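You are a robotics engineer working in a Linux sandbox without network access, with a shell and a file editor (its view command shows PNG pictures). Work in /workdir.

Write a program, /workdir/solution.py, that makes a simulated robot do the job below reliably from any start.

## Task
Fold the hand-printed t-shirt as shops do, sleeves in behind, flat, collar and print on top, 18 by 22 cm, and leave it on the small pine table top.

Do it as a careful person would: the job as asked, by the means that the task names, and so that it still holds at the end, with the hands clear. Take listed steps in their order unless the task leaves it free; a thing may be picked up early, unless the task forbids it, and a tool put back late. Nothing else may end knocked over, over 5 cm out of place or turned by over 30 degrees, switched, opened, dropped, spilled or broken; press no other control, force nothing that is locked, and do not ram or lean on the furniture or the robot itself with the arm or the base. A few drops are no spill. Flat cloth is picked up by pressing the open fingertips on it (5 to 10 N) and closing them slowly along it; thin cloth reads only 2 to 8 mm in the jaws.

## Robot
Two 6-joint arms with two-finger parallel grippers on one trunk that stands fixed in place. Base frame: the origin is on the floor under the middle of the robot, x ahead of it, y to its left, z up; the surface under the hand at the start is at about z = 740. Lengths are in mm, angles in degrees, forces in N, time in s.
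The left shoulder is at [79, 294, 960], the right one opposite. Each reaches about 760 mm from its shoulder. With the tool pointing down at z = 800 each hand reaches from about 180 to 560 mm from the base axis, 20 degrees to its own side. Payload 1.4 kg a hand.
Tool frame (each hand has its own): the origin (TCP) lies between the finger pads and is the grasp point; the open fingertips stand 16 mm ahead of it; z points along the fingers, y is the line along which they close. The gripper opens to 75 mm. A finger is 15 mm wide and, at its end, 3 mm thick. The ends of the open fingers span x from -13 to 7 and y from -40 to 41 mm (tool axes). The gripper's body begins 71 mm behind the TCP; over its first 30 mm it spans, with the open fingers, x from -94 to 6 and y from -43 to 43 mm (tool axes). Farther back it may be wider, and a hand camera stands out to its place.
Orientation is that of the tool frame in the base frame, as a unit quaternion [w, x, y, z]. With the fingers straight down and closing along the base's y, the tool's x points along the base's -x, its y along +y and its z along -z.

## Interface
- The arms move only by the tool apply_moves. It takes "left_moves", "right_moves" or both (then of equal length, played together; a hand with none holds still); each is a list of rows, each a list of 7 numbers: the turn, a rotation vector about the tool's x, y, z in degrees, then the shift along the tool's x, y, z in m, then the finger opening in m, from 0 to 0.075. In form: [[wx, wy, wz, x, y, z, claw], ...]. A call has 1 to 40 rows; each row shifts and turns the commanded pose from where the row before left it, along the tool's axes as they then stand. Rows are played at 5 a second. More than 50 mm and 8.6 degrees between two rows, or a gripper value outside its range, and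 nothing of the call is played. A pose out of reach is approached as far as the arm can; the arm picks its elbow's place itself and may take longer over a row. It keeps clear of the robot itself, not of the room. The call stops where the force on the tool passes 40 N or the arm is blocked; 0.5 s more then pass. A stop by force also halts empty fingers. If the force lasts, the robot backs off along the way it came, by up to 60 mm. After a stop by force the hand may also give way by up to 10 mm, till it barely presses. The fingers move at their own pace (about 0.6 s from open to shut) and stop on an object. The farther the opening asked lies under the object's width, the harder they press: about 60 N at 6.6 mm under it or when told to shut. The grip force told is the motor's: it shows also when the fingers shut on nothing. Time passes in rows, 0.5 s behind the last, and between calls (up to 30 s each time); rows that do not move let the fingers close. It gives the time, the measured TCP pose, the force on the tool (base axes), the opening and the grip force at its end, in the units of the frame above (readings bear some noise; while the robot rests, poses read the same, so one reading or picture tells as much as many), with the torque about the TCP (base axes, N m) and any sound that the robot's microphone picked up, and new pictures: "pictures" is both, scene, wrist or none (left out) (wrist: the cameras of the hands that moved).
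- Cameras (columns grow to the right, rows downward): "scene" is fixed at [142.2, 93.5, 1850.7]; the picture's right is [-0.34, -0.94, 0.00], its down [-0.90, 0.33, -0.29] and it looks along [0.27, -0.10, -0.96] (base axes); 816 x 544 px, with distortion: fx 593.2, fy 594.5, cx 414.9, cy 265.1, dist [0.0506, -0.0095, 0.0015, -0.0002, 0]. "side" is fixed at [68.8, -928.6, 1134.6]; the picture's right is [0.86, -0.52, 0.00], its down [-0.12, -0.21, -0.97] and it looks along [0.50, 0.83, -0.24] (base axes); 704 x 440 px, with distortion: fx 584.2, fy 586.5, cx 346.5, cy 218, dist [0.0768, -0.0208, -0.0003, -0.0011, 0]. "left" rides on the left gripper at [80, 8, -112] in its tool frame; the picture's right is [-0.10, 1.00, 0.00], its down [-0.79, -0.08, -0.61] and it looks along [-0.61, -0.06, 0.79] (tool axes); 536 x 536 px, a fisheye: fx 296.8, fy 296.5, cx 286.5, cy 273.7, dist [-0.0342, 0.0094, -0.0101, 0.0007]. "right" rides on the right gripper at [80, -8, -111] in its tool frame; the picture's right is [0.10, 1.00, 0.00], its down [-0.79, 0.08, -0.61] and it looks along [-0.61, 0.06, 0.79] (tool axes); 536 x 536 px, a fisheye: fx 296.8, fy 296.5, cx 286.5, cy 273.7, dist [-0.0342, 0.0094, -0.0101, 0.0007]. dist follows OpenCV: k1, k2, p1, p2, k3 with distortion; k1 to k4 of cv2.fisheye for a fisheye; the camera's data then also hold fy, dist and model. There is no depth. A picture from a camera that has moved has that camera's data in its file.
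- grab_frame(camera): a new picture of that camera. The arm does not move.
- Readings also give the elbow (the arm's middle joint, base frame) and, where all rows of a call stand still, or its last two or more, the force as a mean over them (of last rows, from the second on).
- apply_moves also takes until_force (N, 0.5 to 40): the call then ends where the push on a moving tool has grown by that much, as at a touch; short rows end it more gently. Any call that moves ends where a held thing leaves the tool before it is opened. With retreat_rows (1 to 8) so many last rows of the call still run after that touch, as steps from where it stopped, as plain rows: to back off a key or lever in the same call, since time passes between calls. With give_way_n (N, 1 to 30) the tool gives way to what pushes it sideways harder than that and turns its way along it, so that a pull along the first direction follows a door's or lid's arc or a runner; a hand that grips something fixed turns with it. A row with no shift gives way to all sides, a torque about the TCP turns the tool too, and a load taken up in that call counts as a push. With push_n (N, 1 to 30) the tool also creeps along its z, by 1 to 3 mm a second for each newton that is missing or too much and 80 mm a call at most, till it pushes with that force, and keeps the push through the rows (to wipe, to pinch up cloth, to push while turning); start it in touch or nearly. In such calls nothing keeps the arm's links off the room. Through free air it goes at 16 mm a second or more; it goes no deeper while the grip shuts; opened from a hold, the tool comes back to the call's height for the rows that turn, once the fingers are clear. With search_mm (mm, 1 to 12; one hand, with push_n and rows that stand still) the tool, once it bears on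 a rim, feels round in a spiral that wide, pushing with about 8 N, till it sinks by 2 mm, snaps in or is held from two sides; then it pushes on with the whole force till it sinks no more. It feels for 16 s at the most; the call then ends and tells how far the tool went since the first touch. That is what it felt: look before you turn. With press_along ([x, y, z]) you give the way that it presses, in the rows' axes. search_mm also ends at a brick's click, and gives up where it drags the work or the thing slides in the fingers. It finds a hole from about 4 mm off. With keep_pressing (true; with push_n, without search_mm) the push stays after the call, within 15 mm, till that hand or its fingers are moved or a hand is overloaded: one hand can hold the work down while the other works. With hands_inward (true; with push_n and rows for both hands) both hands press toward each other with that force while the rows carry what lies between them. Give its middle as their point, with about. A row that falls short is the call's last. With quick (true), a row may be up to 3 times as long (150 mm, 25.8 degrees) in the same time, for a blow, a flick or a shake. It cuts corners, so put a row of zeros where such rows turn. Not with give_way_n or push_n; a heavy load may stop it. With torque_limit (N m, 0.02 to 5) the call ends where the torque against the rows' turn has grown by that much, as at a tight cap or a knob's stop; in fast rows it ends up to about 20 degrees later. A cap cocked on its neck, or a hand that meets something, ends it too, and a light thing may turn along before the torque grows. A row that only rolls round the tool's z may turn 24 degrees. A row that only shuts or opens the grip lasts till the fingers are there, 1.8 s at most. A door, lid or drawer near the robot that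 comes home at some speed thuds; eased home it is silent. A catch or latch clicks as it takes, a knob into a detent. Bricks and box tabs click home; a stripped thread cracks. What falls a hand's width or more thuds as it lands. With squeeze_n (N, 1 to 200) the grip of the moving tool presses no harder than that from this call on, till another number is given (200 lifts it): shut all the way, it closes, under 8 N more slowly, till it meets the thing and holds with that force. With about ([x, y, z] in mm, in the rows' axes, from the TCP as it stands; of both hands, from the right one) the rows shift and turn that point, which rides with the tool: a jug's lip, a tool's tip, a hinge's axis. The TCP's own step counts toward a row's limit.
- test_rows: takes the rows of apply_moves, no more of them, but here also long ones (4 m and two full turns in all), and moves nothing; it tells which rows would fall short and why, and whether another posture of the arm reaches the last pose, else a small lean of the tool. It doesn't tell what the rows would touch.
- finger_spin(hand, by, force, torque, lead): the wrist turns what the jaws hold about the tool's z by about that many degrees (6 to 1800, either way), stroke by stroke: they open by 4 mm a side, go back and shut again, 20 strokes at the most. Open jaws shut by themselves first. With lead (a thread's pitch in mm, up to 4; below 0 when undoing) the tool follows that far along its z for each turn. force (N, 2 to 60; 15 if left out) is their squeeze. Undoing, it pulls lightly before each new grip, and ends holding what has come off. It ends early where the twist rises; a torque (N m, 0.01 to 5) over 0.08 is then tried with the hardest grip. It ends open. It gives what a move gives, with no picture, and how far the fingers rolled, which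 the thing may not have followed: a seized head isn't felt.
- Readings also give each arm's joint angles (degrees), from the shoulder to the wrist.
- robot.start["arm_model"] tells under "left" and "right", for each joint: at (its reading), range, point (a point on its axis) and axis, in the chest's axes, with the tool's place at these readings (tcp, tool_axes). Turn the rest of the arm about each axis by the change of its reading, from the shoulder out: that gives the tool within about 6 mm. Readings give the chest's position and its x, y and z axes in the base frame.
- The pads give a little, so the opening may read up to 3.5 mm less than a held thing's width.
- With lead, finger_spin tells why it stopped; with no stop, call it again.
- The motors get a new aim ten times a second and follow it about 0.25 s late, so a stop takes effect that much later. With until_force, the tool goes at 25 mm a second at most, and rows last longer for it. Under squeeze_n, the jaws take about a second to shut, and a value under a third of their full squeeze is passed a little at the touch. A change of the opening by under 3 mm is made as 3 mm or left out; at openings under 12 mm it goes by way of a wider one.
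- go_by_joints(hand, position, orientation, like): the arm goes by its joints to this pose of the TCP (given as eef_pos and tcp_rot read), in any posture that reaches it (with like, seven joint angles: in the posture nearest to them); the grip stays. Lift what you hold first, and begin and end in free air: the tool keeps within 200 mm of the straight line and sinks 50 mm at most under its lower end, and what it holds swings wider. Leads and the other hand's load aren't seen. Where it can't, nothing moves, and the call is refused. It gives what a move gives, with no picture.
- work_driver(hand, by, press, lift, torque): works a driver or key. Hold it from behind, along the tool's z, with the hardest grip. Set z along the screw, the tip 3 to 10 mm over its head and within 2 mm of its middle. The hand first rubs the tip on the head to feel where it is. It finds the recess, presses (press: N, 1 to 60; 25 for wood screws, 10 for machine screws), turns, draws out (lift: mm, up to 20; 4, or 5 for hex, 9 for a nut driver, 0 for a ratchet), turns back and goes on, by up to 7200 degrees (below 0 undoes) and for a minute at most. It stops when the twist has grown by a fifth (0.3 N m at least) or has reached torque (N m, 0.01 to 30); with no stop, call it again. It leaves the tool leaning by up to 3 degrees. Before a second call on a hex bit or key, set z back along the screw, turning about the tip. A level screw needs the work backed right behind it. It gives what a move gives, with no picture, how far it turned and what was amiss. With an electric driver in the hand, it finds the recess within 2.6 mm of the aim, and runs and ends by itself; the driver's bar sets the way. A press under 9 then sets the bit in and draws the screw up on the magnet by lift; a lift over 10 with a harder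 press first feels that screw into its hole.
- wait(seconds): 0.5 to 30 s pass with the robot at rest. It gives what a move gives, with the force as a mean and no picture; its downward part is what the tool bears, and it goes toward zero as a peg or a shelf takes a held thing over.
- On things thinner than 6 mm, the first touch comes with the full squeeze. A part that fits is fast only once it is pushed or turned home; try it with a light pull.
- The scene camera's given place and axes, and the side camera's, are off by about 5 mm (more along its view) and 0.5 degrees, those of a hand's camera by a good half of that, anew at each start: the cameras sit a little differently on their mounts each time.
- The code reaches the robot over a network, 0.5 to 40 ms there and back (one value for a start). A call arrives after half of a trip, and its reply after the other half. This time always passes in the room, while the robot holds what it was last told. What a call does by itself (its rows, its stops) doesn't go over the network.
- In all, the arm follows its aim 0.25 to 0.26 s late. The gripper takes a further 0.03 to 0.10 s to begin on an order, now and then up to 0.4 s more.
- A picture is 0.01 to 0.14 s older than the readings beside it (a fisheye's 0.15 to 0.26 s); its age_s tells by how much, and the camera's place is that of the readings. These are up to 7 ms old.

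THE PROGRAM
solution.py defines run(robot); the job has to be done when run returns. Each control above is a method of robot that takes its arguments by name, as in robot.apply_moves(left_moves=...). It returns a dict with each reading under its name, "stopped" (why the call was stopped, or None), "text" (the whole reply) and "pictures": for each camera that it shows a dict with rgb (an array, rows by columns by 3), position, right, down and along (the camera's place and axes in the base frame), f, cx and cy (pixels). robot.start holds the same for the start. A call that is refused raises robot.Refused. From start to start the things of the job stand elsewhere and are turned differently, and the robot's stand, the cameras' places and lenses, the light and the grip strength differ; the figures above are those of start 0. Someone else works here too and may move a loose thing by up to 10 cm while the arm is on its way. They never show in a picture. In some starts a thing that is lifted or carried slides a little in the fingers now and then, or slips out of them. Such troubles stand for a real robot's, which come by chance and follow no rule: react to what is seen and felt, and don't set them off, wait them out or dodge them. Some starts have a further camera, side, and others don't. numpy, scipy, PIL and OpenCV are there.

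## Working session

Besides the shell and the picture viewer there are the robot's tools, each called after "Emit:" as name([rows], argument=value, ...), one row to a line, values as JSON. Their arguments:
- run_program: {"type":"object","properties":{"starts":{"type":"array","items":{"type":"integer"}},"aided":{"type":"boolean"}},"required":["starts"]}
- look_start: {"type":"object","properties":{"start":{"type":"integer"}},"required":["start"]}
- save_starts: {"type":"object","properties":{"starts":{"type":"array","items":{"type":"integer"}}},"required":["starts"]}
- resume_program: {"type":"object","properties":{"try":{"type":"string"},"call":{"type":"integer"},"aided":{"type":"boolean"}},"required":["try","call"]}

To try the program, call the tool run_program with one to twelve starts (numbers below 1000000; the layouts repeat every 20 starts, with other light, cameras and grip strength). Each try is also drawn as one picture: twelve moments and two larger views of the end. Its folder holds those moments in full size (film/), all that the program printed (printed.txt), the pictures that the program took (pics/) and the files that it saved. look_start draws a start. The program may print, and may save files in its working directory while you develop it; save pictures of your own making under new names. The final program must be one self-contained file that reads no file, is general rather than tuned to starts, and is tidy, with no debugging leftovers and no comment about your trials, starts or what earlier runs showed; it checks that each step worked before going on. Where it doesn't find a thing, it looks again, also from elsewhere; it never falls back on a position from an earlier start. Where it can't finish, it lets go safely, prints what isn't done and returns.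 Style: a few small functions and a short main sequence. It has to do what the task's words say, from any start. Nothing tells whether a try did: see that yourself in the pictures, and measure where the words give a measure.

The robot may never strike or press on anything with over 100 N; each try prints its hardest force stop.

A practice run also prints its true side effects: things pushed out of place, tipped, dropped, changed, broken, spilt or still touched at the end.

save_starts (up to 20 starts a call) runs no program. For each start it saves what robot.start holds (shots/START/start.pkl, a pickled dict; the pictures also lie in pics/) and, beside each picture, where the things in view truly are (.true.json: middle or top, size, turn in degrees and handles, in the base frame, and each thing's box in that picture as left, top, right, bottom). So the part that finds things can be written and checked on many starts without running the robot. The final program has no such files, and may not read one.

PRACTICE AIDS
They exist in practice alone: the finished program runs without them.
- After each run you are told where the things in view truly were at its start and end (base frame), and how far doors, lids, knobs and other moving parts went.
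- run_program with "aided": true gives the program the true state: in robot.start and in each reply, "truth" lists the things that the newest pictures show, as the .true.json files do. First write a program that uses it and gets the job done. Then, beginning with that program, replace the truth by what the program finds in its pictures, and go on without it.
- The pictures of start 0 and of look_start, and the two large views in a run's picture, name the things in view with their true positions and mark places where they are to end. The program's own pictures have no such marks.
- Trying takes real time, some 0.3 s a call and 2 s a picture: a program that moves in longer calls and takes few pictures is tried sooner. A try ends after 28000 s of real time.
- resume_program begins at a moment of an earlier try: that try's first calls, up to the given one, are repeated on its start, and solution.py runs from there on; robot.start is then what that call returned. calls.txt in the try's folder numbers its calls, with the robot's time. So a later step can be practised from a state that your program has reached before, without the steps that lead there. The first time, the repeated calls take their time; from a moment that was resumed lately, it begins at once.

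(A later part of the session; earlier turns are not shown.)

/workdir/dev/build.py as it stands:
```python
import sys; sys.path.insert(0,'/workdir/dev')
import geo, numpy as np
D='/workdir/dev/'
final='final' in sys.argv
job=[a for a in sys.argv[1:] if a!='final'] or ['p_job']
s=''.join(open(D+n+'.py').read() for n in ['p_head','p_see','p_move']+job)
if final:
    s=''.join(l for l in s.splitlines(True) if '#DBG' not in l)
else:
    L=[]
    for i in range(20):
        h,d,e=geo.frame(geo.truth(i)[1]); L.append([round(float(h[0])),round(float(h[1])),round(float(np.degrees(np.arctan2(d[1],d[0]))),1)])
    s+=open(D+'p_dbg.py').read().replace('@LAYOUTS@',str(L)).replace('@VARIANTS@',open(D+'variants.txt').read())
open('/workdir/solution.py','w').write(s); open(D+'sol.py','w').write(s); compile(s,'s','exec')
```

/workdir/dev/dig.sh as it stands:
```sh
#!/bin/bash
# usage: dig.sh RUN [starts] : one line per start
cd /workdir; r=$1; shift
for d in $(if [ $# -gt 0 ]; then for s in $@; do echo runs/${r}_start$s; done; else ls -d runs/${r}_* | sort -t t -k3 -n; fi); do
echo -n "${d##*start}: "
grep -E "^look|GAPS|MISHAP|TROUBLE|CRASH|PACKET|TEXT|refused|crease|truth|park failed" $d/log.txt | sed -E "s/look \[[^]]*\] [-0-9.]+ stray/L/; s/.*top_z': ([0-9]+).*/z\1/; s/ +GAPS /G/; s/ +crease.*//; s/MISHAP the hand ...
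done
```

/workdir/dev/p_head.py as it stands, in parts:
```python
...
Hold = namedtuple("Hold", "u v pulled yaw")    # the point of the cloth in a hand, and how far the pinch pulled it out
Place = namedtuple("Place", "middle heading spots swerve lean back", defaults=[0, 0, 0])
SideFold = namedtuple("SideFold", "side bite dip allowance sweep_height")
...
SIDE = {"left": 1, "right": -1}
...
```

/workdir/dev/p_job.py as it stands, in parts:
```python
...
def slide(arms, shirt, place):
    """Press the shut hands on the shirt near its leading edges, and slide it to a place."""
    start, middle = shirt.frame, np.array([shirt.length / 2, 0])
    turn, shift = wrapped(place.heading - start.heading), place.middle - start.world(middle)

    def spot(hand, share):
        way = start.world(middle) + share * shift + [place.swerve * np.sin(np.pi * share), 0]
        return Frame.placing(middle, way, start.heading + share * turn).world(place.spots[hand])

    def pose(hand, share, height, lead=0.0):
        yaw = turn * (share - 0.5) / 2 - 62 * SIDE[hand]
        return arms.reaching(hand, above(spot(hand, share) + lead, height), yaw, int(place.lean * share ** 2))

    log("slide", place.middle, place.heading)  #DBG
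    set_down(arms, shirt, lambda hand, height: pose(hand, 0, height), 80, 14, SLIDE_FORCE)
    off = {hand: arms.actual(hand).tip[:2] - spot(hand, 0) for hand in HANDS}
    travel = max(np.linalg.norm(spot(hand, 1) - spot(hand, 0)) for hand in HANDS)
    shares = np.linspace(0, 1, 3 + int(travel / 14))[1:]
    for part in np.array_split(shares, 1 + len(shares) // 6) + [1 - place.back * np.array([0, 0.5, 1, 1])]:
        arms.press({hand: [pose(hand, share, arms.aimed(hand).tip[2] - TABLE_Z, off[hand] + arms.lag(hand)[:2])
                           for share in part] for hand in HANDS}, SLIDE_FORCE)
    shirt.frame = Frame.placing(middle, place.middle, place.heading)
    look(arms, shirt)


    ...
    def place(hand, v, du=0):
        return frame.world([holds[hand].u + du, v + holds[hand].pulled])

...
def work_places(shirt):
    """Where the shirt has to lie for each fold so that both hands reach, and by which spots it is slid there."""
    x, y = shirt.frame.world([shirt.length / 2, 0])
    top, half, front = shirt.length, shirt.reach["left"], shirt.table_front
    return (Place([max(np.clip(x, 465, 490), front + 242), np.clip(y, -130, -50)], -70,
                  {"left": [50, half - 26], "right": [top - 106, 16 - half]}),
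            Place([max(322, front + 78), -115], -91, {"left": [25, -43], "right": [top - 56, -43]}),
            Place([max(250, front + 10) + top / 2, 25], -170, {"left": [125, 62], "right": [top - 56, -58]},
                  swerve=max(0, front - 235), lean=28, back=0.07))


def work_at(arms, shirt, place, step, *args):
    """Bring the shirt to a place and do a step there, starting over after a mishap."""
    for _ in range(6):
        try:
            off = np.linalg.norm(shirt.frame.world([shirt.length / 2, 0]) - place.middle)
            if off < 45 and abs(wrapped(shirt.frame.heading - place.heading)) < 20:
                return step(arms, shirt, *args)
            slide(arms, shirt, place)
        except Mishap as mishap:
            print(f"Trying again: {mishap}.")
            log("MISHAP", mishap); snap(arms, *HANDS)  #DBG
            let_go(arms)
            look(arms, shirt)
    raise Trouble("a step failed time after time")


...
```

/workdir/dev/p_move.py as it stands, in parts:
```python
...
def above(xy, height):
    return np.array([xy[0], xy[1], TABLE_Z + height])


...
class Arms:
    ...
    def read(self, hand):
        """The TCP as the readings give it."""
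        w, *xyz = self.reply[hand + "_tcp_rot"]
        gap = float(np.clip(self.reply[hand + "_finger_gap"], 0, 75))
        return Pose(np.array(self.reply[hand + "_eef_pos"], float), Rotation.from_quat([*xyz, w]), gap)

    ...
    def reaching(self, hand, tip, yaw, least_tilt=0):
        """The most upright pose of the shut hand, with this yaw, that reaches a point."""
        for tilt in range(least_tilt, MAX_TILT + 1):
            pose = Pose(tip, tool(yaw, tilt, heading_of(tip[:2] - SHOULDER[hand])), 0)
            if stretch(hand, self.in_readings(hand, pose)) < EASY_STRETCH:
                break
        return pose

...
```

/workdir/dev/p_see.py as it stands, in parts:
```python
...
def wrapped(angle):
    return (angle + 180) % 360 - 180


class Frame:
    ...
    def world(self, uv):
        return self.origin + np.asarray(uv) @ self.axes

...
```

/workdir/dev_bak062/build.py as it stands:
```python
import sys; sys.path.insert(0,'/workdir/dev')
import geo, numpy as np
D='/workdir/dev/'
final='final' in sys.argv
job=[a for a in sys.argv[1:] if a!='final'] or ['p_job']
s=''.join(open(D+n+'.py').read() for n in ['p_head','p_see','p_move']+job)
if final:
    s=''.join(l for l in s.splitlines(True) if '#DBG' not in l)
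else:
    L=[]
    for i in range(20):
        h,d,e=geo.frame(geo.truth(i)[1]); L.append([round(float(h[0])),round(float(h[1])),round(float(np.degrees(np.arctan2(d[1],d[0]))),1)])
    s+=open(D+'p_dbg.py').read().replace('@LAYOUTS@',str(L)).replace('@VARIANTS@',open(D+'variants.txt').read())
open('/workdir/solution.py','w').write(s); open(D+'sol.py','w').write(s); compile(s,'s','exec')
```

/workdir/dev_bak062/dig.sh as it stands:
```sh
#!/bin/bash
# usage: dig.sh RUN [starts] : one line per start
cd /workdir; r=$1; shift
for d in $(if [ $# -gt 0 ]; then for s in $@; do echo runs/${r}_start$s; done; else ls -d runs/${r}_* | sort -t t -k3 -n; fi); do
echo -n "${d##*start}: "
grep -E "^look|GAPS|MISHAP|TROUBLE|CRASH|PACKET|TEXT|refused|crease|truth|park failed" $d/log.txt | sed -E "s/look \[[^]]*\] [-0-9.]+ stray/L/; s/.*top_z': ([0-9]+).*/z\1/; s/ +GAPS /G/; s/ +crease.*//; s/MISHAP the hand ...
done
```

Emit:
resume_program(try="063_start48", call=147, aided=true)

```text
start 48: the program crashed; ended at 205 s after 9 calls; force stops 1, the hardest at 40 N; side effects: print tee is still touched; picture: runs/065_start48/film.png
truly, at the start (base frame, mm): small pine table top top [570.0, -139.0, 740.0], turned -90.0 degrees; hand-printed t-shirt middle [557.0, -194.0, 742.0], its own corners (two of the hem, then the upper outer ends) [[336.0, -375.0, 742.0], [316.0, -42.0, 742.0], [656.0, 65.0, 743.0], [687.0, -439.0, 743.0]], the middle of its top edge [760.0, -182.0, 742.0], 100% lying open
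truly, at the end (base frame, mm): small pine table top top [570.0, -139.0, 740.0], turned -90.0 degrees; hand-printed t-shirt middle [506.0, 8.0, 746.0], its own corners (two of the hem, then the upper outer ends) [[696.0, 135.0, 755.0], [709.0, 85.0, 762.0], [378.0, 25.0, 756.0], [440.0, -89.0, 751.0]], the middle of its top edge [329.0, -80.0, 742.0], 52% lying open
Traceback (most recent call last):
  File "solution.py", line 1078, in run
    last=work_places(shirt)[2]; slide(arms,shirt,last); work_at(arms,shirt,last,fold_in_half); finish(arms,shirt)
                                ~~~~~^^^^^^^^^^^^^^^^^
  File "solution.py", line 733, in slide
    arms.press({hand: [pose(hand, share, arms.aimed(hand).tip[2] - TABLE_Z, off[hand] + arms.lag(hand)[:2])
    ~~~~~~~~~~^^^^^^^^^^^^^^^^^^^^^^^^^^^^^^^^^^^^^^^^^^^^^^^^^^^^^^^^^^^^^^^^^^^^^^^^^^^^^^^^^^^^^^^^^^^^^
  File "solution.py", line 591, in press
    self.follow(paths, push_n=force, press_along=(down / np.linalg.norm(down)).tolist(), **options)
    ~~~~~~~~~~~^^^^^^^^^^^^^^^^^^^^^^^^^^^^^^^^^^^^^^^^^^^^^^^^^^^^^^^^^^^^^^^^^^^^^^^^^^^^^^^^^^^^
  File "solution.py", line 566, in follow
    self.check_move(list(paths))
    ~~~~~~~~~~~~~~~^^^^^^^^^^^^^
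  File "solution.py", line 576, in check_move
    raise (Slip if "left the tool" in stopped else Mishap)(stopped)
<run_path>.Mishap: stopped in row 3 (right hand): the force on the tool passed its limit at 40 N (the readings are from after the stop) (forearm on the other arm); the commanded pose is now the measured one
```

```bash
cd /workdir; cut -c1-220 runs/065_start48/log.txt; n=$(grep -n "^slide" runs/063_start48/log.txt | tail -1 | cut -d: -f1); sed -n "$n,$((n+57))p" runs/063_start48/log.txt | cut -c1-200
```

```text
look [700.1 118.4] -152.8 stray 15.9 [178, 181, 177, 174, 166]
slide [np.float64(498.9710530849437), 25] -170
[1] t=197.5 real=1121 {} stop=None
   TEXT ['left hand out of reach, approached as far as the arm can: row 15 (row 15: the arm would meet the other arm; short by 4.0 mm and 1.0 degrees)']
      l tip [617.5  11.3 847.3] off [0.1 5.3 7.3] [-0.4 -0.6  1.3] F [-4.8, 2.6, -0.2] gap 0.0
      r tip [324.5  -8.  841.1] off [-2.3  0.6  1.1] [ 0.3  0.1 -0.5] F [-1.1, -2.1, -1.3] gap 0.0
[2] t=198.2 real=1124 {'pictures': 'wrist'} stop=None
   TEXT ['left hand out of reach, approached as far as the arm can: row 1 (row 1: the arm would meet the other arm; short by 13.0 mm and 1.0 degrees)']
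      l tip [616.8  10.6 845.7] off [-0.6  4.6 25.7] [-0.3 -0.6  1.3] F [-0.9, 0.4, 0.2] gap 0.0
      r tip [327.5  -6.5 834.7] off [ 0.6  2.1 14.7] [ 0.7 -0.2 -0.5] F [-0.2, -0.2, 0.3] gap 0.0
bare 0.0
calibrate left [-5.1 -0.9 -8.4  0.3  0.8  4.7] 230
calibrate right [ 16.  -22.1  -5.4  -1.1   5.3   3.1] 356
[3] t=200.2 real=1131 {} stop=None
      l tip [618.4   5.2 756.6] off [ 1.  -0.8  2.6] [-0.1  0.2 -0.4] F [-0.6, -0.2, 0.7] gap 0.0
      r tip [331.  -10.7 754.2] off [ 4.1 -2.1  0.2] [-0.2 -0.3  0.4] F [-0.4, 0.7, 0.5] gap 0.0
[4] t=201.3 real=1136 {'push_n': 2} stop=None
      l tip [616.    6.2 744.3] off [-1.4  0.2 -9.7] [ 0.2  0.9 -0.4] F [-2.7, 1.3, 1.1] gap 0.0
      r tip [330.2 -12.4 747. ] off [ 3.3 -3.8 -7. ] [-0.2 -0.3  0.3] F [0.6, 0.3, -0.1] gap 0.0
[5] t=202.5 real=1144 {'push_n': 2} stop=None
      l tip [621.4   3.2 743.5] off [ 0.3 -1.2  1.8] [-0.1  0.2 -0.4] F [-2.5, 2.2, 1.0] gap 0.0
      r tip [330.8 -13.4 741.3] off [ 3.3 -1.6 -2.8] [-0.2 -0.4  0.3] F [-0.3, 0.7, 2.1] gap 0.0
[6] t=203.6 real=1151 {'push_n': 2} stop=None
      l tip [624.2   1.9 742.8] off [ 2.8 -2.4  2.1] [-0.3 -0.3 -0.4] F [-3.4, 1.4, 2.4] gap 0.0
      r tip [330.6 -13.1 740.7] off [2.8 0.5 2.3] [-0.1 -0.6  0.2] F [-0.4, -0.1, 3.7] gap 0.0
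[7] t=204.7 real=1157 {'push_n': 2} stop=stopped in row 3 (right hand): the force on the tool passed its limit at 40 N (the readings are from after the stop) (forearm on the other arm); the commanded pose is now the meas
   TEXT ['left hand out of reach, approached as far as the arm can: row 2 (row 2: the arm is stretched; short by 2.0 mm and 0.0 degrees)']
      l tip [643.2  -0.4 749. ] off [-5.2  8.3  9.1] [-2.  -0.6  2. ] F [-0.3, -0.6, 0.1] gap 0.0
      r tip [336.9 -11.1 741.4] off [-18.7 -28.2   3.6] [-6.4  5.4  3.3] F [0.5, 1.5, 1.8] gap 0.0
slide [np.float64(499.34495890085344), 25] -170
[84] t=135.7 real=1523 {} stop=None
      l tip [413.6  -8.5 844.2] off [-0.8  2.1  4.2] [-0.1 -0.2  0.7] F [-3.8, 2.8, 1.1] gap 0.0
      r tip [ 293.3 -275.4  842.5] off [ 1.  -0.   2.5] [ 0.4 -0.6 -0.4] F [0.4, 1.1, 0.9] gap 0.0
[85] t=136.8 real=1528 {'pictures': 'wrist'} stop=None
      l tip [415.9 -10.2 826.2] off [1.5 0.5 6.2] [-0.6 -0.5  0.5] F [-2.9, 2.4, -0.1] gap 0.0
      r tip [ 293.2 -275.1  823.6] off [0.9 0.3 3.6] [ 0.3 -0.5 -0.4] F [-0.2, -0.4, 0.0] gap 0.0
bare 0.0
calibrate left [-0.8 -0.8 -2.7  0.8 -0.6  3.6] 229
calibrate right [  6.5  -3.6 -11.    0.7   5.2   3.8] 224
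[86] t=138.4 real=1538 {} stop=None
      l tip [413.6 -11.9 754. ] off [ 0.8 -0.8  6.2] [-0.5 -0.4  0.2] F [-4.1, 3.8, 1.0] gap 0.0
      r tip [ 293.1 -275.5  752.5] off [1.7 0.2 2.1] [ 0.3 -0.4  0.1] F [0.1, -0.4, 0.4] gap 0.0
[87] t=139.6 real=1556 {'push_n': 2} stop=None
      l tip [415.  -12.7 748.3] off [ 2.1 -1.5  0.5] [-0.6 -0.6  0.2] F [0.1, -0.3, 1.0] gap 0.0
      r tip [ 291.9 -276.1  749.7] off [ 0.5 -0.4 -0.7] [ 0.2 -0.2  0.1] F [-0.5, -0.5, 0.8] gap 0.0
[88] t=140.7 real=1584 {'push_n': 2} stop=None
      l tip [415.1 -12.2 743.2] off [ 2.1 -1.1 -2.2] [-0.6 -0.5  0.2] F [0.1, -0.4, 1.6] gap 0.0
      r tip [ 292.3 -275.7  746.7] off [ 0.8  0.1 -0.1] [ 0.2 -0.3  0.2] F [0.3, 0.3, 1.5] gap 0.0
[89] t=141.9 real=1614 {'push_n': 2} stop=None
      l tip [414.8 -12.4 743. ] off [ 1.7 -1.4  2.7] [-0.4 -0.4  0.2] F [-0.4, 0.4, 2.5] gap 0.0
      r tip [ 292.5 -276.1  744.3] off [ 0.9 -0.3  0.5] [ 0.2 -0.3  0.1] F [-0.7, 0.7, 1.0] gap 0.0
[90] t=143.0 real=1643 {'push_n': 2} stop=None
      l tip [414.9 -12.2 742.8] off [ 1.8 -1.2  2.7] [-0.4 -0.4  0.2] F [-0.6, 0.7, 3.3] gap 0.0
      r tip [ 292.4 -275.9  740.9] off [ 0.7 -0.1 -0.5] [ 0.2 -0.2  0.2] F [0.2, -0.3, 0.5] gap 0.0
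[91] t=144.2 real=1666 {'push_n': 2} stop=None
      l tip [414.9 -12.3 742.9] off [ 1.8 -1.3  3. ] [-0.4 -0.4  0.2] F [-0.2, -0.4, 2.7] gap 0.0
      r tip [ 292.4 -276.   738.7] off [ 0.5 -0.1  0.7] [ 0.2 -0.2  0.1] F [-0.5, -0.7, 0.1] gap 0.0
[92] t=145.3 real=1684 {'push_n': 2} stop=None
      l tip [414.9 -12.3 742.9] off [ 1.8 -1.3  2.9] [-0.4 -0.4  0.2] F [-0.6, 1.1, 3.4] gap 0.0
      r tip [ 292.2 -276.   736. ] off [ 0.3 -0.1  0.2] [ 0.1 -0.2  0.1] F [-0.3, -0.2, 4.0] gap 0.0
[93] t=146.4 real=1701 {'push_n': 2} stop=None
      l tip [414.9 -12.3 742.9] off [ 1.8 -1.3  2.9] [-0.4 -0.4  0.2] F [-0.7, -1.2, 4.1] gap 0.0
      r tip [ 292.2 -276.   736. ] off [ 0.2 -0.1  2.9] [ 0.1 -0.2  0.1] F [-0.7, -0.1, 4.1] gap 0.0
[94] t=148.1 real=1725 {'push_n': 2} stop=None
      l tip [477.9  -8.2 744.3] off [-7.4 -2.9  4.3] [-0.4  1.2 -0.1] F [-4.7, 3.0, 3.3] gap 0.0
      r tip [ 295.  -231.9  735.4] off [-1.2 -5.3  2.3] [-1.2 -0.4  0.2] F [-1.3, -2.3, 2.6] gap 0.0
[95] t=149.7 real=1748 {'push_n': 2} stop=None
      l tip [553.2  -9.4 746.9] off [ 0.4 -5.8  5.5] [-1.1 -0.5 -0.1] F [-4.7, 1.8, 3.7] gap 0.0
      r tip [ 302.2 -168.5  735. ] off [-0.8 -7.5  2.5] [-1.1 -0.4 -0.1] F [-0.1, -1.5, 3.5] gap 0.0
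[96] t=151.3 real=1771 {'push_n': 2} stop=None
      l tip [586.9 -11.1 747.8] off [ 3.1 -6.5  4. ] [-1.3 -0.8 -0.2] F [-3.3, 1.5, 2.4] gap 0.0
      r tip [ 306.7 -101.9  736.3] off [ -0.4 -12.    4.1] [-2.2 -0.8  0.1] F [-1.4, -1.5, 6.4] gap 0.0
[97] t=152.8 real=1790 {'push_n': 2} stop=None
      l tip [607.2 -15.6 748.1] off [ 6.4 -6.   3.5] [-1.4 -1.6  0.2] F [-5.5, 3.0, 3.3] gap 0.0
      r tip [314.5 -19.7 740.8] off [ 2.3 -8.6  7.3] [-1.5 -1.5 -0.1] F [-0.8, -3.0, 5.5] gap 0.0
[98] t=154.6 real=1811 {'push_n': 2} stop=None
      l tip [611.1 -18.2 748.4] off [10.  -3.6  3.6] [-1.5 -1.8  0.2] F [-0.7, 0.4, 1.9] gap 0.0
      r tip [327.5  61.1 748.2] off [ 6.1 -0.3 10.2] [ 0.2 -1.8 -0.3] F [-0.8, -0.5, 3.6] gap 0.0
[99] t=155.9 real=1828 {'push_n': 2} stop=None
      l tip [612.  -18.8 748.1] off [14.4 -3.2  3. ] [-0.9 -3.  -0.2] F [0.4, -0.7, 3.2] gap 0.0
      r tip [322.4  44.7 747.5] off [11.  18.4  2.4] [ 3.7 -2.3 -0.6] F [0.4, 1.6, 3.8] gap 0.0
[100] t=157.2 real=1840 {} stop=None
   TEXT ['right hand out of reach, approached as far as the arm can: row 4 (row 4: the arm would meet the other arm; short by 18.0 mm and 0.0 degrees)']
      l tip [598.5  -7.5 805.3] off [  1.1   2.9 -49.7] [ 0.8  0.4 -0.1] F [4.2, -3.4, -0.3] gap 0.0
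      r tip [316.6  34.2 800. ] off [ -5.8 -10.4 -55. ] [-0.8  0.4 -0.2] F [0.6, 1.5, -0.2] gap 0.0
look [692.1 101.4] -157.3 stray 16.9 [177, 178, 176, 172, 159]
[101] t=162.2 real=1849 {} stop=None
```

View /workdir/runs/065_start48/film.png

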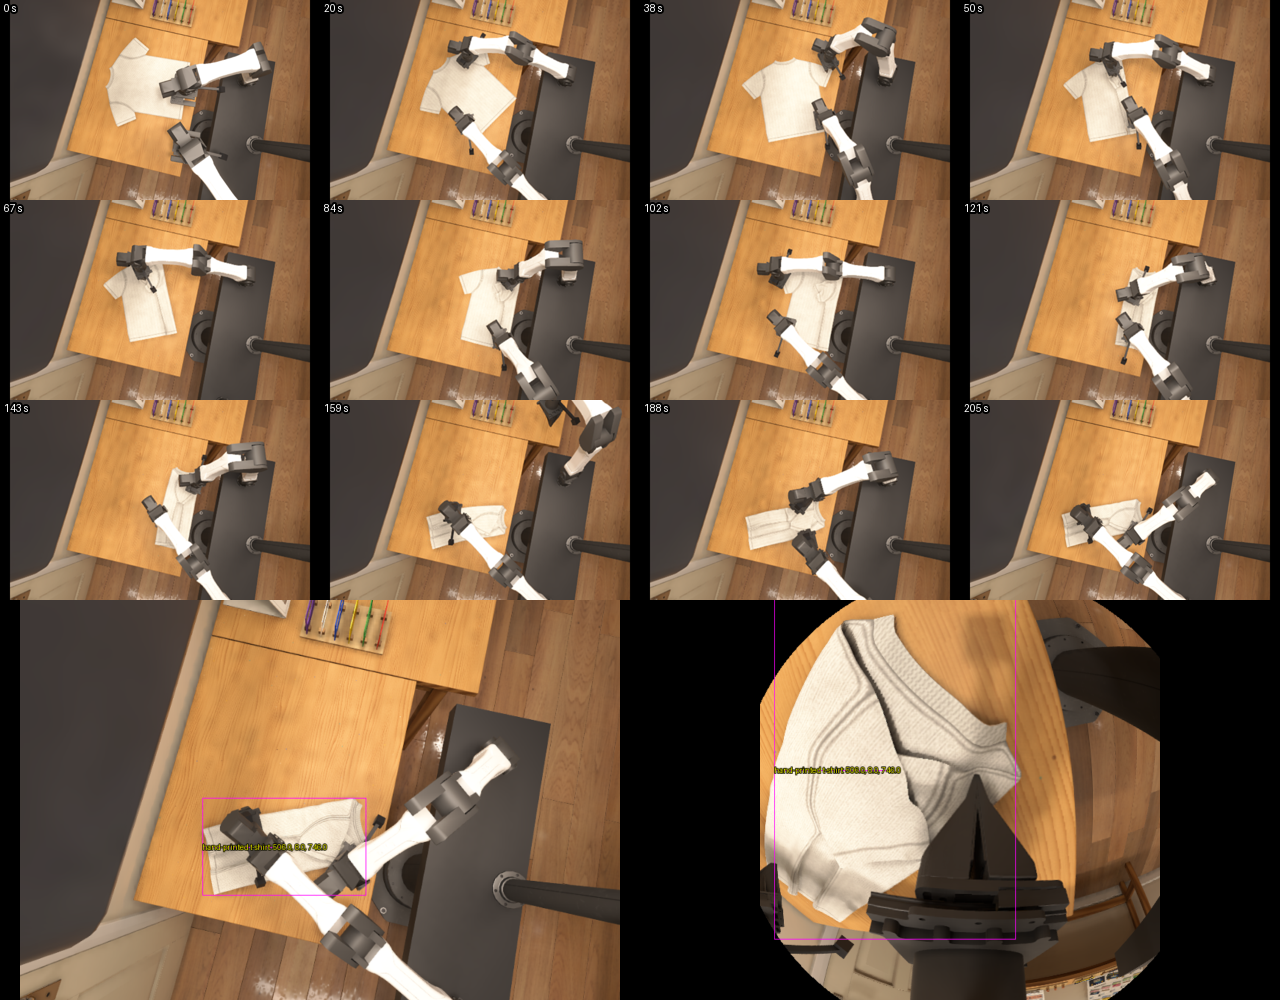

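```bash
cd /workdir && for d in runs/0[12][0-9]_* runs/050_* runs/06[34]_*; do [ -f $d/log.txt ] || continue; n=$(grep -c "^slide" $d/log.txt); m=$(grep -c "has been moved" $d/log.txt); if [ $n -gt 3 -o $m -gt 0 ]; then echo -n "$d slides=$n moved=$m : "; grep -E "^slide|MISHAP|^look" $d/log.txt | sed -E 's/np.float64//g; s/stray.*//; s/^slide.*\] /S/; s/MISHAP (.{22}).*/M:\1/' | tr -s ' ' | tr '\n' ' ' | cut -c1-420; echo; fi; done; ls -d runs/0[12][0-9]_* runs/050_* runs/06[34]_* | wc -l
```

```text
runs/014_start12 slides=7 moved=0 : S-70 look [404.2 144.3] -69.1  look [395.4 140.1] -69.1  S-90 look [328.8 103.7] -90.1  look [298.5 114.7] -96.8  S-170 M:the hands did not come look [299.7 119.6] -96.9  S-170 M:the hands did not come look [299.6 119.7] -96.8  S-170 M:the hands did not come look [299.7 119.8] -96.8  S-170 M:the hands did not come look [299.9 119.9] -96.8  S-170 M:the hands did not come look [298.8 120.1] -96.7  

runs/015_start11 slides=6 moved=0 : S-70 look [398.2 97.3] -68.5  look [383.9 94.7] -67.4  S-91 look [339.5 111. ] -91.9  look [340.5 114. ] -89.4  S-170 look [687. 77.3] -167.9  M:stopped in row 1 (left look [954.3 399.5] -185.3  S-170 M:the hands did not come look [955.9 409.9] -179.7  S-170 M:the hands did not come look [955.8 408.7] -179.6  S-170 M:the hands did not come look [955.7 410.2] -179.7  

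runs/015_start2 slides=4 moved=0 : S-70 look [431.4 73.9] -68.6  look [427.1 71.2] -69.7  S-91 look [363.8 106.4] -92.6  M:stopped in row 6 (left look [371.7 104.6] -93.2  look [349.1 107.7] -85.6  S-170 look [685.1 100.9] -157.7  M:a hand did not catch t look [685.4 88.9] -160.3  S-170 look [704.7 64.4] -168.0  

runs/020_start34 slides=5 moved=0 : S-70 look [382.6 171.3] -68.8  look [371.3 163. ] -69.0  S-91 look [323.6 115.2] -92.1  look [321.5 119.2] -89.6  S-170 M:stopped in row 4 (righ look [326.5 119.2] -91.6  S-170 M:stopped in row 4 (righ look [330.1 118.7] -93.7  S-170 look [697.6 70. ] -167.5  

runs/024_start20 slides=6 moved=0 : S-70 look [382.6 160.3] -68.5  look [371.4 156.7] -68.1  S-91 look [324.2 113.9] -91.4  look [321.9 116. ] -90.4  S-170 M:the hands did not come look [325.7 117.7] -92.3  S-170 M:the hands did not come look [327. 117.6] -93.0  S-170 M:the hands did not come look [326.7 117.8] -92.9  S-170 look [689.3 68. ] -165.9  

runs/050_start59 slides=6 moved=6 : S-70 M:the shirt has been mov look [186.1 -92.4] -18.2  look [ 173.9 -114.2] -11.5  look [ 208.3 -153. ] -18.0  S-70 M:the shirt has been mov look [186.7 -90.6] -18.8  look [184.2 -96.8] -16.6  look [ 208.2 -153. ] -18.0  S-70 M:the shirt has been mov look [186.7 -90.9] -18.5  look [183. -98.4] -16.3  look [ 208.5 -152.6] -18.0  S-70 M:the shirt has been mov look [186.5 -92.3] -18.1  look [187.2 -89.5] -19.2  look [ 

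runs/064_start59 slides=4 moved=0 : S-70 look [372. 76.9] -68.0  look [357.9 73.4] -66.3  S-91 look [327.5 107.5] -91.7  look [327.7 107.6] -91.7  look [337.8 62.2] -93.7  S-91 look [318.5 151.5] -90.7  look [324.4 165.7] -89.7  S-170 look [677.6 86.2] -165.7  look [697.5 105.2] -161.1  

204
```

```bash
cd /workdir && python3 - <<'E'
p='dev/p_job.py'; s=open(p).read()
s=s.replace('''    """Press the shut hands on the shirt near its leading edges, and slide it to a place."""
    start, middle = shirt.frame, np.array([shirt.length / 2, 0])
    turn, shift = wrapped(place.heading - start.heading), place.middle - start.world(middle)

    def spot(hand, share):
        way = start.world(middle) + share * shift + [place.swerve * np.sin(np.pi * share), 0]
''','''    """Press the shut hands on the shirt near its leading edges, and slide it to a place.

    With less than the place's turn left to do, the hands take only the last of their poses, which keep the arms apart.
    """
    start, middle = shirt.frame, np.array([shirt.length / 2, 0])
    turn, shift = wrapped(place.heading - start.heading), place.middle - start.world(middle)
    whole = min(turn, place.turn)
    to_do = max(0, turn / whole)

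    def spot(hand, share):
        way = start.world(middle) + share * shift + [to_do * place.swerve * np.sin(np.pi * share), 0]
''')
s=s.replace('''        yaw = turn * (share - 0.5) / 2 - 62 * SIDE[hand]
        return arms.reaching(hand, above(spot(hand, share) + lead, height), yaw, int(place.lean * share ** 2))
''','''        done = 1 - to_do * (1 - share)
        yaw = whole * (done - 0.5) / 2 - 62 * SIDE[hand]
        return arms.reaching(hand, above(spot(hand, share) + lead, height), yaw, int(place.lean * done ** 2))
''')
s=s.replace("swerve=max(0, front - 235), lean=28","turn=-75, swerve=max(0, front - 235), lean=28")
s=s.replace("place.heading)) < 20:","place.heading)) < 25:")
open(p,'w').write(s)
p='dev/p_head.py'; s=open(p).read()
s=s.replace('"middle heading spots swerve lean back", defaults=[0, 0, 0]','"middle heading spots turn swerve lean back", defaults=[-15, 0, 0, 0]')
open(p,'w').write(s)
E
python3 dev/resume.py; awk 'length>120 && !/#DBG/' dev/p_head.py dev/p_see.py dev/p_move.py dev/p_job.py
```

```text
48 147 191.6; 42 149 192.0; 
```

Emit:
resume_program(try="063_start48", call=147, aided=true)

```text
start 48: the program ran to its end; ended at 295 s after 79 calls; force stops 0; side effects: none; picture: runs/066_start48/film.png
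truly, at the start (base frame, mm): small pine table top top [570.0, -139.0, 740.0], turned -90.0 degrees; hand-printed t-shirt middle [557.0, -194.0, 742.0], its own corners (two of the hem, then the upper outer ends) [[336.0, -375.0, 742.0], [316.0, -42.0, 742.0], [656.0, 65.0, 743.0], [687.0, -439.0, 743.0]], the middle of its top edge [760.0, -182.0, 742.0], 100% lying open
truly, at the end (base frame, mm): small pine table top top [570.0, -139.0, 740.0], turned -90.0 degrees; hand-printed t-shirt middle [423.0, -22.0, 752.0], its own corners (two of the hem, then the upper outer ends) [[517.0, 51.0, 754.0], [527.0, 6.0, 754.0], [422.0, 38.0, 753.0], [448.0, -66.0, 754.0]], the middle of its top edge [517.0, 6.0, 754.0], 27% lying open; red boat layer middle [395.0, -649.0, 791.0], turned -90.0 degrees; green dune layer middle [439.0, -649.0, 791.0], turned -90.0 degrees; yellow sky layer middle [479.0, -649.0, 791.0], turned -90.0 degrees; blue wave layer middle [521.0, -649.0, 791.0], turned -90.0 degrees; layer stand middle [500.0, -649.0, 751.0], turned -90.0 degrees; white window layer middle [561.0, -649.0, 791.0], turned -90.0 degrees
The folded shirt measures 189 by 216 mm.
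189 216 124 real 616
```

```bash
cd /workdir; head -42 runs/066_start48/log.txt | cut -c1-190; bash dev/dig.sh 066; python3 dev/build.py final; python3 dev/names.py | head -2; wc solution.py; grep -n "DBG\|log(\|snap(\|truth" solution.py; sed -n '/handling the cloth/,$p' solution.py
```

```text
look [695.5 116.3] -152.7 stray 19.5 [178, 181, 177, 174, 165]
slide [np.float64(498.9710530849437), 25] -170
[1] t=198.0 real=6 {} stop=None
      l tip [614.6   5.1 845.6] off [1.7 1.2 5.6] [-0.1 -0.4  0.5] F [-3.8, 2.2, 0.1] gap 0.0
      r tip [319.3 -11.6 840.8] off [-3.2 -0.3  0.8] [ 0.3  0.3 -0.5] F [-1.0, -1.8, -1.3] gap 0.0
[2] t=199.2 real=10 {'pictures': 'wrist'} stop=None
      l tip [616.3   3.7 829.8] off [ 3.4 -0.1  9.8] [-0.3 -0.7  0.5] F [-0.8, 0.3, 0.6] gap 0.0
      r tip [321.   -9.7 823.6] off [-1.4  1.6  3.6] [ 0.6  0.1 -0.4] F [0.3, 0.5, 1.1] gap 0.0
bare 0.0
calibrate left [-3.3  2.1 -6.4  0.7  0.9  4.6] 199
calibrate right [ 17.3 -23.8  -9.5  -1.4   4.9   3.5] 282
[3] t=200.9 real=14 {} stop=None
      l tip [610.3   6.1 747. ] off [0.8 2.1 2.7] [-0.1  0.1  0.5] F [-4.0, 2.9, 1.1] gap 0.0
      r tip [326.6 -10.6 755.7] off [2.7 2.2 5.3] [ 0.3 -0.6 -0.3] F [-0.4, -0.2, 0.6] gap 0.0
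[4] t=202.0 real=20 {'push_n': 2} stop=None
      l tip [614.4   3.7 744.8] off [ 4.9 -0.3  0.6] [-0.3 -0.4  0.4] F [-2.8, 1.4, 1.4] gap 0.0
      r tip [326.6 -12.2 747.7] off [ 2.7  0.6 -2.7] [ 0.3 -0.6 -0.3] F [-0.4, 0.4, 0.3] gap 0.0
[5] t=203.2 real=26 {'push_n': 2} stop=None
      l tip [617.9   2.6 743.9] off [ 7.8 -1.4  2.1] [-0.5 -1.   0.3] F [-3.3, 2.4, 2.6] gap 0.0
      r tip [327.3 -12.8 743.9] off [ 2.7  1.1 -0.8] [ 0.4 -0.7 -0.4] F [-1.3, -1.3, 4.2] gap 0.0
[6] t=204.3 real=34 {'push_n': 2} stop=None
      l tip [618.5   2.6 744. ] off [ 8.1 -1.4  3.2] [-0.5 -1.2  0.4] F [-3.1, 1.2, 2.3] gap 0.0
      r tip [327.2 -12.8 744. ] off [2.  1.9 3.1] [ 0.4 -0.7 -0.4] F [-1.3, 0.0, 3.3] gap 0.0
[7] t=205.5 real=41 {'push_n': 2} stop=None
      l tip [629.2  -8.1 744.8] off [13.8 -0.3  3.9] [-0.8 -1.9  0.7] F [0.4, 1.0, 1.3] gap 0.0
      r tip [335.6  14.5 746.6] off [ 4.3 -3.1  5.5] [-0.2 -1.  -0.1] F [-1.3, -1.9, 5.3] gap 0.0
[8] t=206.8 real=49 {'push_n': 2} stop=None
      l tip [618.2 -19.9 744.8] off [20.4  0.   3.3] [-1.  -3.2  1. ] F [2.5, -0.8, 0.9] gap 0.0
      r tip [335.   58.6 751.8] off [10.4  3.7  8.2] [ 0.9 -1.8 -0.4] F [1.0, -0.9, 2.8] gap 0.0
[9] t=208.2 real=56 {'push_n': 2} stop=None
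      l tip [617.5 -20.2 743.9] off [23.7 -1.5  2.5] [-0.9 -4.5  0.5] F [-1.4, 2.1, 3.0] gap 0.0
      r tip [334.4  58.  752.5] off [15.6 14.3  3.9] [ 3.3 -2.8 -1. ] F [1.6, 0.8, 4.2] gap 0.0
[10] t=209.3 real=61 {} stop=None
   TEXT ['right hand out of reach, approached as far as the arm can: row 3 (row 3: the arm would meet the other arm; short by 15.0 mm and 0.0 degrees)']
      l tip [595.6  -8.6 776. ] off [ -0.4  -0.8 -79. ] [ 1.   0.9 -0.2] F [-2.6, 1.6, 0.6] gap 0.0
      r tip [325.4  45.2 779.6] off [ -9.  -12.8 -75.4] [-1.   0.2 -0.4] F [0.2, -0.7, -0.4] gap 0.0
look [716.5  73.1] -165.4 stray 14.4 [178, 179, 178, 172, 165]
   shoulders -169.3 -164.4
[11] t=218.0 real=70 {} stop=None
      l tip [311.   48.6 840.1] off [-1.9  2.4  0.1] [0.4 0.3 0.5] F [0.4, -0.4, 1.1] gap 40.0
      r tip [353.6 -88.8 841.5] off [-1.5 -2.7  1.5] [-0.1 -0.1 -0.6] F [-0.7, -0.9, 0.2] gap 40.0
[12] t=219.6 real=74 {'pictures': 'wrist'} stop=None
48: L 19 [178 181 177 174 165] short L 14 [178 179 178 172 165] G[3 4.3] PACKET 183 222 123.6 z781 PACKET 185 221 124.5 z779 PACKET 189 216 124.3 z777 z777 

undefined {}
unused ['_', '__init__', 'run']
 1002  5875 47808 solution.py
# ---------------------------------------------------------------- handling the cloth

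def see(arms, read, table=True):
    """Read a sight of the shirt; failing that, look again, also with the hands' cameras."""
    for camera in ("scene", "scene", *HANDS):
        picture = arms.view(camera)
        try:
            return read(Sight(picture, TABLE_Z + 3, table))
        except Trouble as trouble:
            print(f"In the {camera} camera's picture, {trouble}.")
    raise Trouble("the shirt was not found as it should lie")


def look(arms, shirt):
    """See where the shirt lies now, and that it has the shape it should have."""
    see(arms, shirt.locate, shirt.table)


def set_down(arms, shirt, pose_at, hover, low, force):
    """Bring both hands down on the cloth along pose_at(hand, height).

    They check their aim at the height hover, and feel their way from low on.
    """
    def poses(height):
        return {hand: arms.within_reach(hand, pose_at(hand, height)) for hand in HANDS}

    arms.move(poses(100))
    arms.move(poses(hover), step=25, pictures="wrist")
    if shirt.sight.outdated_by(arms.picture("scene")):
        raise Mishap("the shirt has been moved")
    for hand in HANDS:
        arms.calibrate(hand, shirt.sight)
    arms.steer({hand: [pose] for hand, pose in poses(low).items()})
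    arms.touch(force)


def slide(arms, shirt, place):
    """Press the shut hands on the shirt near its leading edges, and slide it to a place.

    With less than the place's turn left to do, the hands take only the last of their poses, which keep the arms apart.
    """
    start, middle = shirt.frame, np.array([shirt.length / 2, 0])
    turn, shift = wrapped(place.heading - start.heading), place.middle - start.world(middle)
    whole = min(turn, place.turn)
    to_do = max(0, turn / whole)

    def spot(hand, share):
        way = start.world(middle) + share * shift + [to_do * place.swerve * np.sin(np.pi * share), 0]
        return Frame.placing(middle, way, start.heading + share * turn).world(place.spots[hand])

    def pose(hand, share, height, lead=0.0):
        done = 1 - to_do * (1 - share)
        yaw = whole * (done - 0.5) / 2 - 62 * SIDE[hand]
        return arms.reaching(hand, above(spot(hand, share) + lead, height), yaw, int(place.lean * done ** 2))

    set_down(arms, shirt, lambda hand, height: pose(hand, 0, height), 80, 14, SLIDE_FORCE)
    off = {hand: arms.actual(hand).tip[:2] - spot(hand, 0) for hand in HANDS}
    travel = max(np.linalg.norm(spot(hand, 1) - spot(hand, 0)) for hand in HANDS)
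    shares = np.linspace(0, 1, 3 + int(travel / 14))[1:]
    for part in np.array_split(shares, 1 + len(shares) // 6) + [1 - place.back * np.array([0, 0.5, 1, 1])]:
        arms.press({hand: [pose(hand, share, arms.aimed(hand).tip[2] - TABLE_Z, off[hand] + arms.lag(hand)[:2])
                           for share in part] for hand in HANDS}, SLIDE_FORCE)
    shirt.frame = Frame.placing(middle, place.middle, place.heading)
    look(arms, shirt)


def pinch(arms, shirt, grips, follow, thickness):
    """Pinch up cloth of this thickness with both hands, and give where each inner finger truly came down.

    While a hand shuts, it moves inward by the share follow of half its opening.
    """
    half = {hand: grip.inward * grip.opening / 2 for hand, grip in grips.items()}

    def pose(hand, height):
        return Pose(above(grips[hand].outer + half[hand], height), grips[hand].rot, grips[hand].opening)

    def closing(hand, share):
        aim = arms.aimed(hand)
        return Pose(aim.tip + np.r_[half[hand], 0] * follow * share, aim.rot, grips[hand].opening * (1 - share))

    set_down(arms, shirt, pose, 30, 8, PINCH_FORCE)
    arms.press({hand: [arms.aimed(hand)] for hand in HANDS}, PINCH_FORCE, pictures="wrist")
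    for hand in HANDS:
        arms.calibrate(hand, shirt.sight)
        arms.level(hand, thickness)
    inner = {hand: arms.actual(hand).tip[:2] + half[hand] for hand in HANDS}
    arms.press({hand: [closing(hand, share) for share in (0.3, 0.55, 1, 1, 1, 1)] for hand in HANDS}, PINCH_FORCE)
    if min(arms.read(hand).gap for hand in HANDS) < 0.7 * thickness:
        raise Mishap("a hand did not catch the cloth")
    return inner


def lift(arms, paths, **options):
    """Carry the pinched cloth up along paths; should it slip from a hand, the other one puts it back."""
    try:
        arms.follow(paths, **options)
    except Slip:
        arms.move({hand: poses[0] for hand, poses in paths.items()}, step=25)
        raise


def lay(arms, paths, **options):
    """Carry the pinched cloth down to the ends of paths, even if it slips from a hand on the way."""
    with suppress(Slip):
        arms.follow(paths, **options)
    with suppress(Slip):
        arms.follow({hand: [poses[-1]] * 2 for hand, poses in paths.items()}, **options)


def sweep(arms, strokes, heights, pose_at):
    """Stroke with shut fingers from one place to another, low over the cloth, which unrolls a curled edge."""
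    def pose(hand, share, rise=0):
        start, end = strokes[hand]
        return pose_at(hand, above(start + share * (end - start), heights[hand] + rise))

    arms.rise(max(heights.values()) + 50)
    arms.follow({hand: [pose(hand, 0, rise) for rise in (55, 30, 30)] for hand in strokes})
    for rise in (10, 0):
        arms.steer({hand: [pose(hand, 0, rise)] * 2 for hand in strokes})
    for shares in ((0.15, 0.3), (0.45, 0.6), (0.8, 1, 1)):
        arms.steer({hand: [pose(hand, share) for share in shares] for hand in strokes})
    # Backing off takes the pull off a cuff that a finger may have got into.
    back = {hand: 1 - 20 / np.linalg.norm(end - start) for hand, (start, end) in strokes.items()}
    arms.steer({hand: [pose(hand, back[hand], rise) for rise in (10, 35)] for hand in strokes})


def leaning_apart(arms, frame, hand, tip):
    """The pose of a shut hand over the narrow, folded shirt, leaning so that the arms keep apart."""
    return arms.within_reach(hand, Pose(tip, tool(-62 * SIDE[hand], 32, frame.heading + 180 + LEAN[hand]), 0))


def press_on(arms, frame, spots, force):
    """Press the shut fingers on the cloth at each (u, v), one hand on either side of the middle."""
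    def poses(u, v, *heights):
        return {hand: [leaning_apart(arms, frame, hand, above(frame.world([u, -v * SIDE[hand]]), height))
                       for height in heights] for hand in HANDS}

    for spot in spots:
        arms.rise(80)
        arms.follow(poses(*spot, 80, 50, 50))
        arms.steer(poses(*spot, 10))
        arms.press({hand: [arms.aimed(hand)] * 8 for hand in HANDS}, force)


def let_go(arms):
    """Lift the hands off the table, open them and take them up."""
    with suppress(Slip):
        arms.rise(25)
    arms.rise(25, gap=40)
    arms.rise(115)


# ---------------------------------------------------------------- folding

def take_side(arms, shirt, fold):
    """Pinch up one side at its hem and its cuff; gives each hand's Hold, with v counted towards that side."""
    frame = shirt.frame.towards(fold.side)
    edges = {"left": np.array([HEM_U, shirt.edge(HEM_U, fold.side)]),
             "right": frame.local(shirt.corner(OUTWARD["right"] * fold.side, 200))}
    grips, yaws = {}, {}
    for hand in HANDS:
        outer, inward = frame.world(edges[hand] + fold.bite[hand]), -unit(OUTWARD[hand]) @ frame.axes
        yaws[hand] = closing_yaw(hand, outer, heading_of(inward))
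        dip = Rotation.from_rotvec(fold.dip[hand] * np.cross([*inward, 0], [0, 0, 1]), degrees=True)
        grips[hand] = Grip(outer, inward, OPENING[hand],
                           dip * arms.pinching(hand, outer + inward * OPENING[hand] / 2, yaws[hand]))
    holds = {}
    for hand, inner in pinch(arms, shirt, grips, follow=1, thickness=1).items():
        u, v = frame.local(inner)
        pleat = max(0, shirt.reach[hand] - edges[hand][1] - 4)
        holds[hand] = Hold(u, v + pleat, frame.local(arms.actual(hand).tip[:2])[1] - v, yaws[hand])
    return holds


def fold_side(arms, shirt, fold):
    """Swing one side with its sleeve over onto the back, and stroke it flat."""
    holds = take_side(arms, shirt, fold)
    frame = shirt.frame.towards(fold.side)
    crease = {hand: shirt.next_crease(holds[hand].u) + fold.allowance[hand] for hand in HANDS}

    def place(hand, v, du=0):
        return frame.world([holds[hand].u + du, v + holds[hand].pulled])

    def pose_at(hand, tip):
        return arms.reaching(hand, tip, holds[hand].yaw)

    def swing(hand, share):
        angle = share * LET_GO_ANGLE[hand]
        radius = holds[hand].v - crease[hand] - SLACK[hand] * max(0, (angle - 90) / 60)
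        across, up = unit(angle)
        height = radius * up + (16 * up ** 0.5 if angle < 90 else 8 + 8 * up ** 3)
        return pose_at(hand, above(place(hand, crease[hand] + radius * across), height))

    shares = np.linspace(0, 1, 14)
    lift(arms, {hand: [swing(hand, share) for share in shares[1:9]] for hand in HANDS})
    lay(arms, {hand: [swing(hand, share) for share in shares[9:]] for hand in HANDS})
    arms.follow({hand: [arms.aimed(hand)._replace(gap=65)] * 3 for hand in HANDS})
    start = {hand: frame.local(arms.actual(hand).tip[:2])[1] - holds[hand].pulled + RUN_UP[hand] for hand in HANDS}
    end = {hand: 2 * crease[hand] - shirt.reach[hand] + 12 for hand in HANDS}
    for lines in SWEEP_LINES:
        strokes = {hand: (place(hand, start[hand], du), place(hand, end[hand], du)) for hand, du in lines.items()}
        sweep(arms, strokes, fold.sweep_height, pose_at)
    shirt.note_fold(fold.side)
    look(arms, shirt)


def facing_inward(hand, heading):
    """The turn of a hand that closes along a heading, its body leaning away from the other hand."""
    return tool(heading + 90 * SIDE[hand], 20, heading + 90 * SIDE[hand])


def set_creases(arms, shirt):
    """Press the strip's edges flat where the last fold will cross them; loose edges would tuck in there."""
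    press_on(arms, shirt.frame, CREASE_SPOTS, CREASE_FORCE)
    look(arms, shirt)


def take_shoulders(arms, shirt):
    """Pinch up the folded strip at its upper corners; gives half the distance between the hands."""
    corners = {hand: shirt.corner(-55 * SIDE[hand], 70) for hand in HANDS}
    heading = heading_of(corners["right"] - corners["left"]) - 90
    grips = {hand: Grip(Frame(corners[hand], heading).world(SHOULDER_BITE[hand]), -unit(heading), 40,
                        facing_inward(hand, heading)) for hand in HANDS}
    shirt.follow_lower_half()
    pinch(arms, shirt, grips, follow=0.5, thickness=2)
    return (grips["right"].outer - grips["left"].outer) @ unit(heading + 90) / 2


def fold_in_half(arms, shirt):
    """Lift the strip by its shoulders, which draws the hem within reach, and lay the chest over onto the hem."""
    span = take_shoulders(arms, shirt) + SPREAD

    def paths(way, gap=0):
        return {hand: [Pose(above(shirt.frame.world([u, v - SIDE[hand] * span]), height),
                            facing_inward(hand, shirt.frame.heading), gap) for u, v, height in way] for hand in HANDS}

    taken, aside = np.mean([shirt.frame.local(arms.actual(hand).tip[:2]) for hand in HANDS], axis=0)
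    drawn = shirt.frame.world([taken, 0])[0] - LIFT_X
    way = [(taken + drawn * share ** 2 - 30 * np.sin(np.pi * share), aside * (1 - share), LIFT_HEIGHT * share)
           for share in [*np.linspace(0, 1, 9)[1:], 1, 1]]
    lift(arms, paths(way), step=25)
    shirt.follow_hem(arms.picture("scene"), drawn + 0.6 * LIFT_HEIGHT)
    crease, radius = LENGTH + FOLD_ALLOWANCE, shirt.length - 70 - LENGTH
    way = [(crease + (radius - (angle - 90) / 6) * unit(angle)[0], aside, 15 + (radius - 7) * unit(angle)[1])
           for angle, aside in zip(np.linspace(*LAY_ANGLES, 8), np.linspace(*LAY_ASIDE, 8))]
    lay(arms, paths(way), step=25)
    # Going on with the fingers just open tips the collar over, which would else stay curled back.
    arms.follow(paths([way[-1]] * 3, RELEASE_GAP))
    arms.follow(paths([way[-1] + share * FOLLOW_THROUGH for share in (0.3, 0.6, 1, 1)], RELEASE_GAP))


def stroke_collar(arms, packet, height):
    """Stroke the folded shirt from its fold to beyond its collar."""
    strokes = {hand: packet.frame.world([[u, -58 * SIDE[hand]] for u in (packet.length - 50, -15)]) for hand in HANDS}
    sweep(arms, strokes, dict.fromkeys(HANDS, height), partial(leaning_apart, arms, packet.frame))


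def pat(arms, packet):
    """Press the folded shirt flat."""
    press_on(arms, packet.frame, [(u % packet.length, v) for u, v in PATS], PAT_FORCE)


def finish(arms, shirt):
    """Stroke the folded shirt till its collar lies clear of the print, pat it flat and check its size."""
    def measure():
        packet = see(arms, Packet, shirt.table)
        return packet

    def work_on(packet, step, *args):
        if abs(wrapped(packet.frame.heading - shirt.frame.heading)) > 35:
            return packet
        with suppress(Mishap):
            step(arms, packet, *args)
        return measure()

    packet = measure()
    for height in STROKE_HEIGHTS:
        packet = work_on(packet, stroke_collar, height)
        if packet.print_reach > PRINT_REACH:
            break
    else:
        raise Trouble("the collar and the print do not lie flat on top")
    packet = work_on(packet, pat)
    print(f"The folded shirt measures {packet.width:.0f} by {packet.length:.0f} mm.")
    if max(abs(packet.width - WIDTH), abs(packet.length - LENGTH)) > TOLERANCE:
        raise Trouble("the folded shirt is not of the size asked for")


# ---------------------------------------------------------------- the job

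def work_places(shirt):
    """Where the shirt has to lie for each fold so that both hands reach, and by which spots it is slid there."""
    x, y = shirt.frame.world([shirt.length / 2, 0])
    top, half, front = shirt.length, shirt.reach["left"], shirt.table_front
    return (Place([max(np.clip(x, 465, 490), front + 242), np.clip(y, -130, -50)], -70,
                  {"left": [50, half - 26], "right": [top - 106, 16 - half]}),
            Place([max(322, front + 78), -115], -91, {"left": [25, -43], "right": [top - 56, -43]}),
            Place([max(250, front + 10) + top / 2, 25], -170, {"left": [125, 62], "right": [top - 56, -58]},
                  turn=-75, swerve=max(0, front - 235), lean=28, back=0.07))


def work_at(arms, shirt, place, step, *args):
    """Bring the shirt to a place and do a step there, starting over after a mishap."""
    for _ in range(6):
        try:
            off = np.linalg.norm(shirt.frame.world([shirt.length / 2, 0]) - place.middle)
            if off < 45 and abs(wrapped(shirt.frame.heading - place.heading)) < 25:
                return step(arms, shirt, *args)
            slide(arms, shirt, place)
        except Mishap as mishap:
            print(f"Trying again: {mishap}.")
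            let_go(arms)
            look(arms, shirt)
    raise Trouble("a step failed time after time")


def run(robot):
    arms = Arms(robot)
    try:
        shirt = see(arms, Shirt)
        first, second, last = work_places(shirt)
        work_at(arms, shirt, first, fold_side, FIRST_SIDE)
        work_at(arms, shirt, second, fold_side, SECOND_SIDE)
        work_at(arms, shirt, last, set_creases)
        work_at(arms, shirt, last, fold_in_half)
        finish(arms, shirt)
    except (Trouble, robot.Refused) as trouble:
        print(f"Not done: {trouble}.")
        with suppress(Trouble, robot.Refused):
            let_go(arms)
            arms.park()
```

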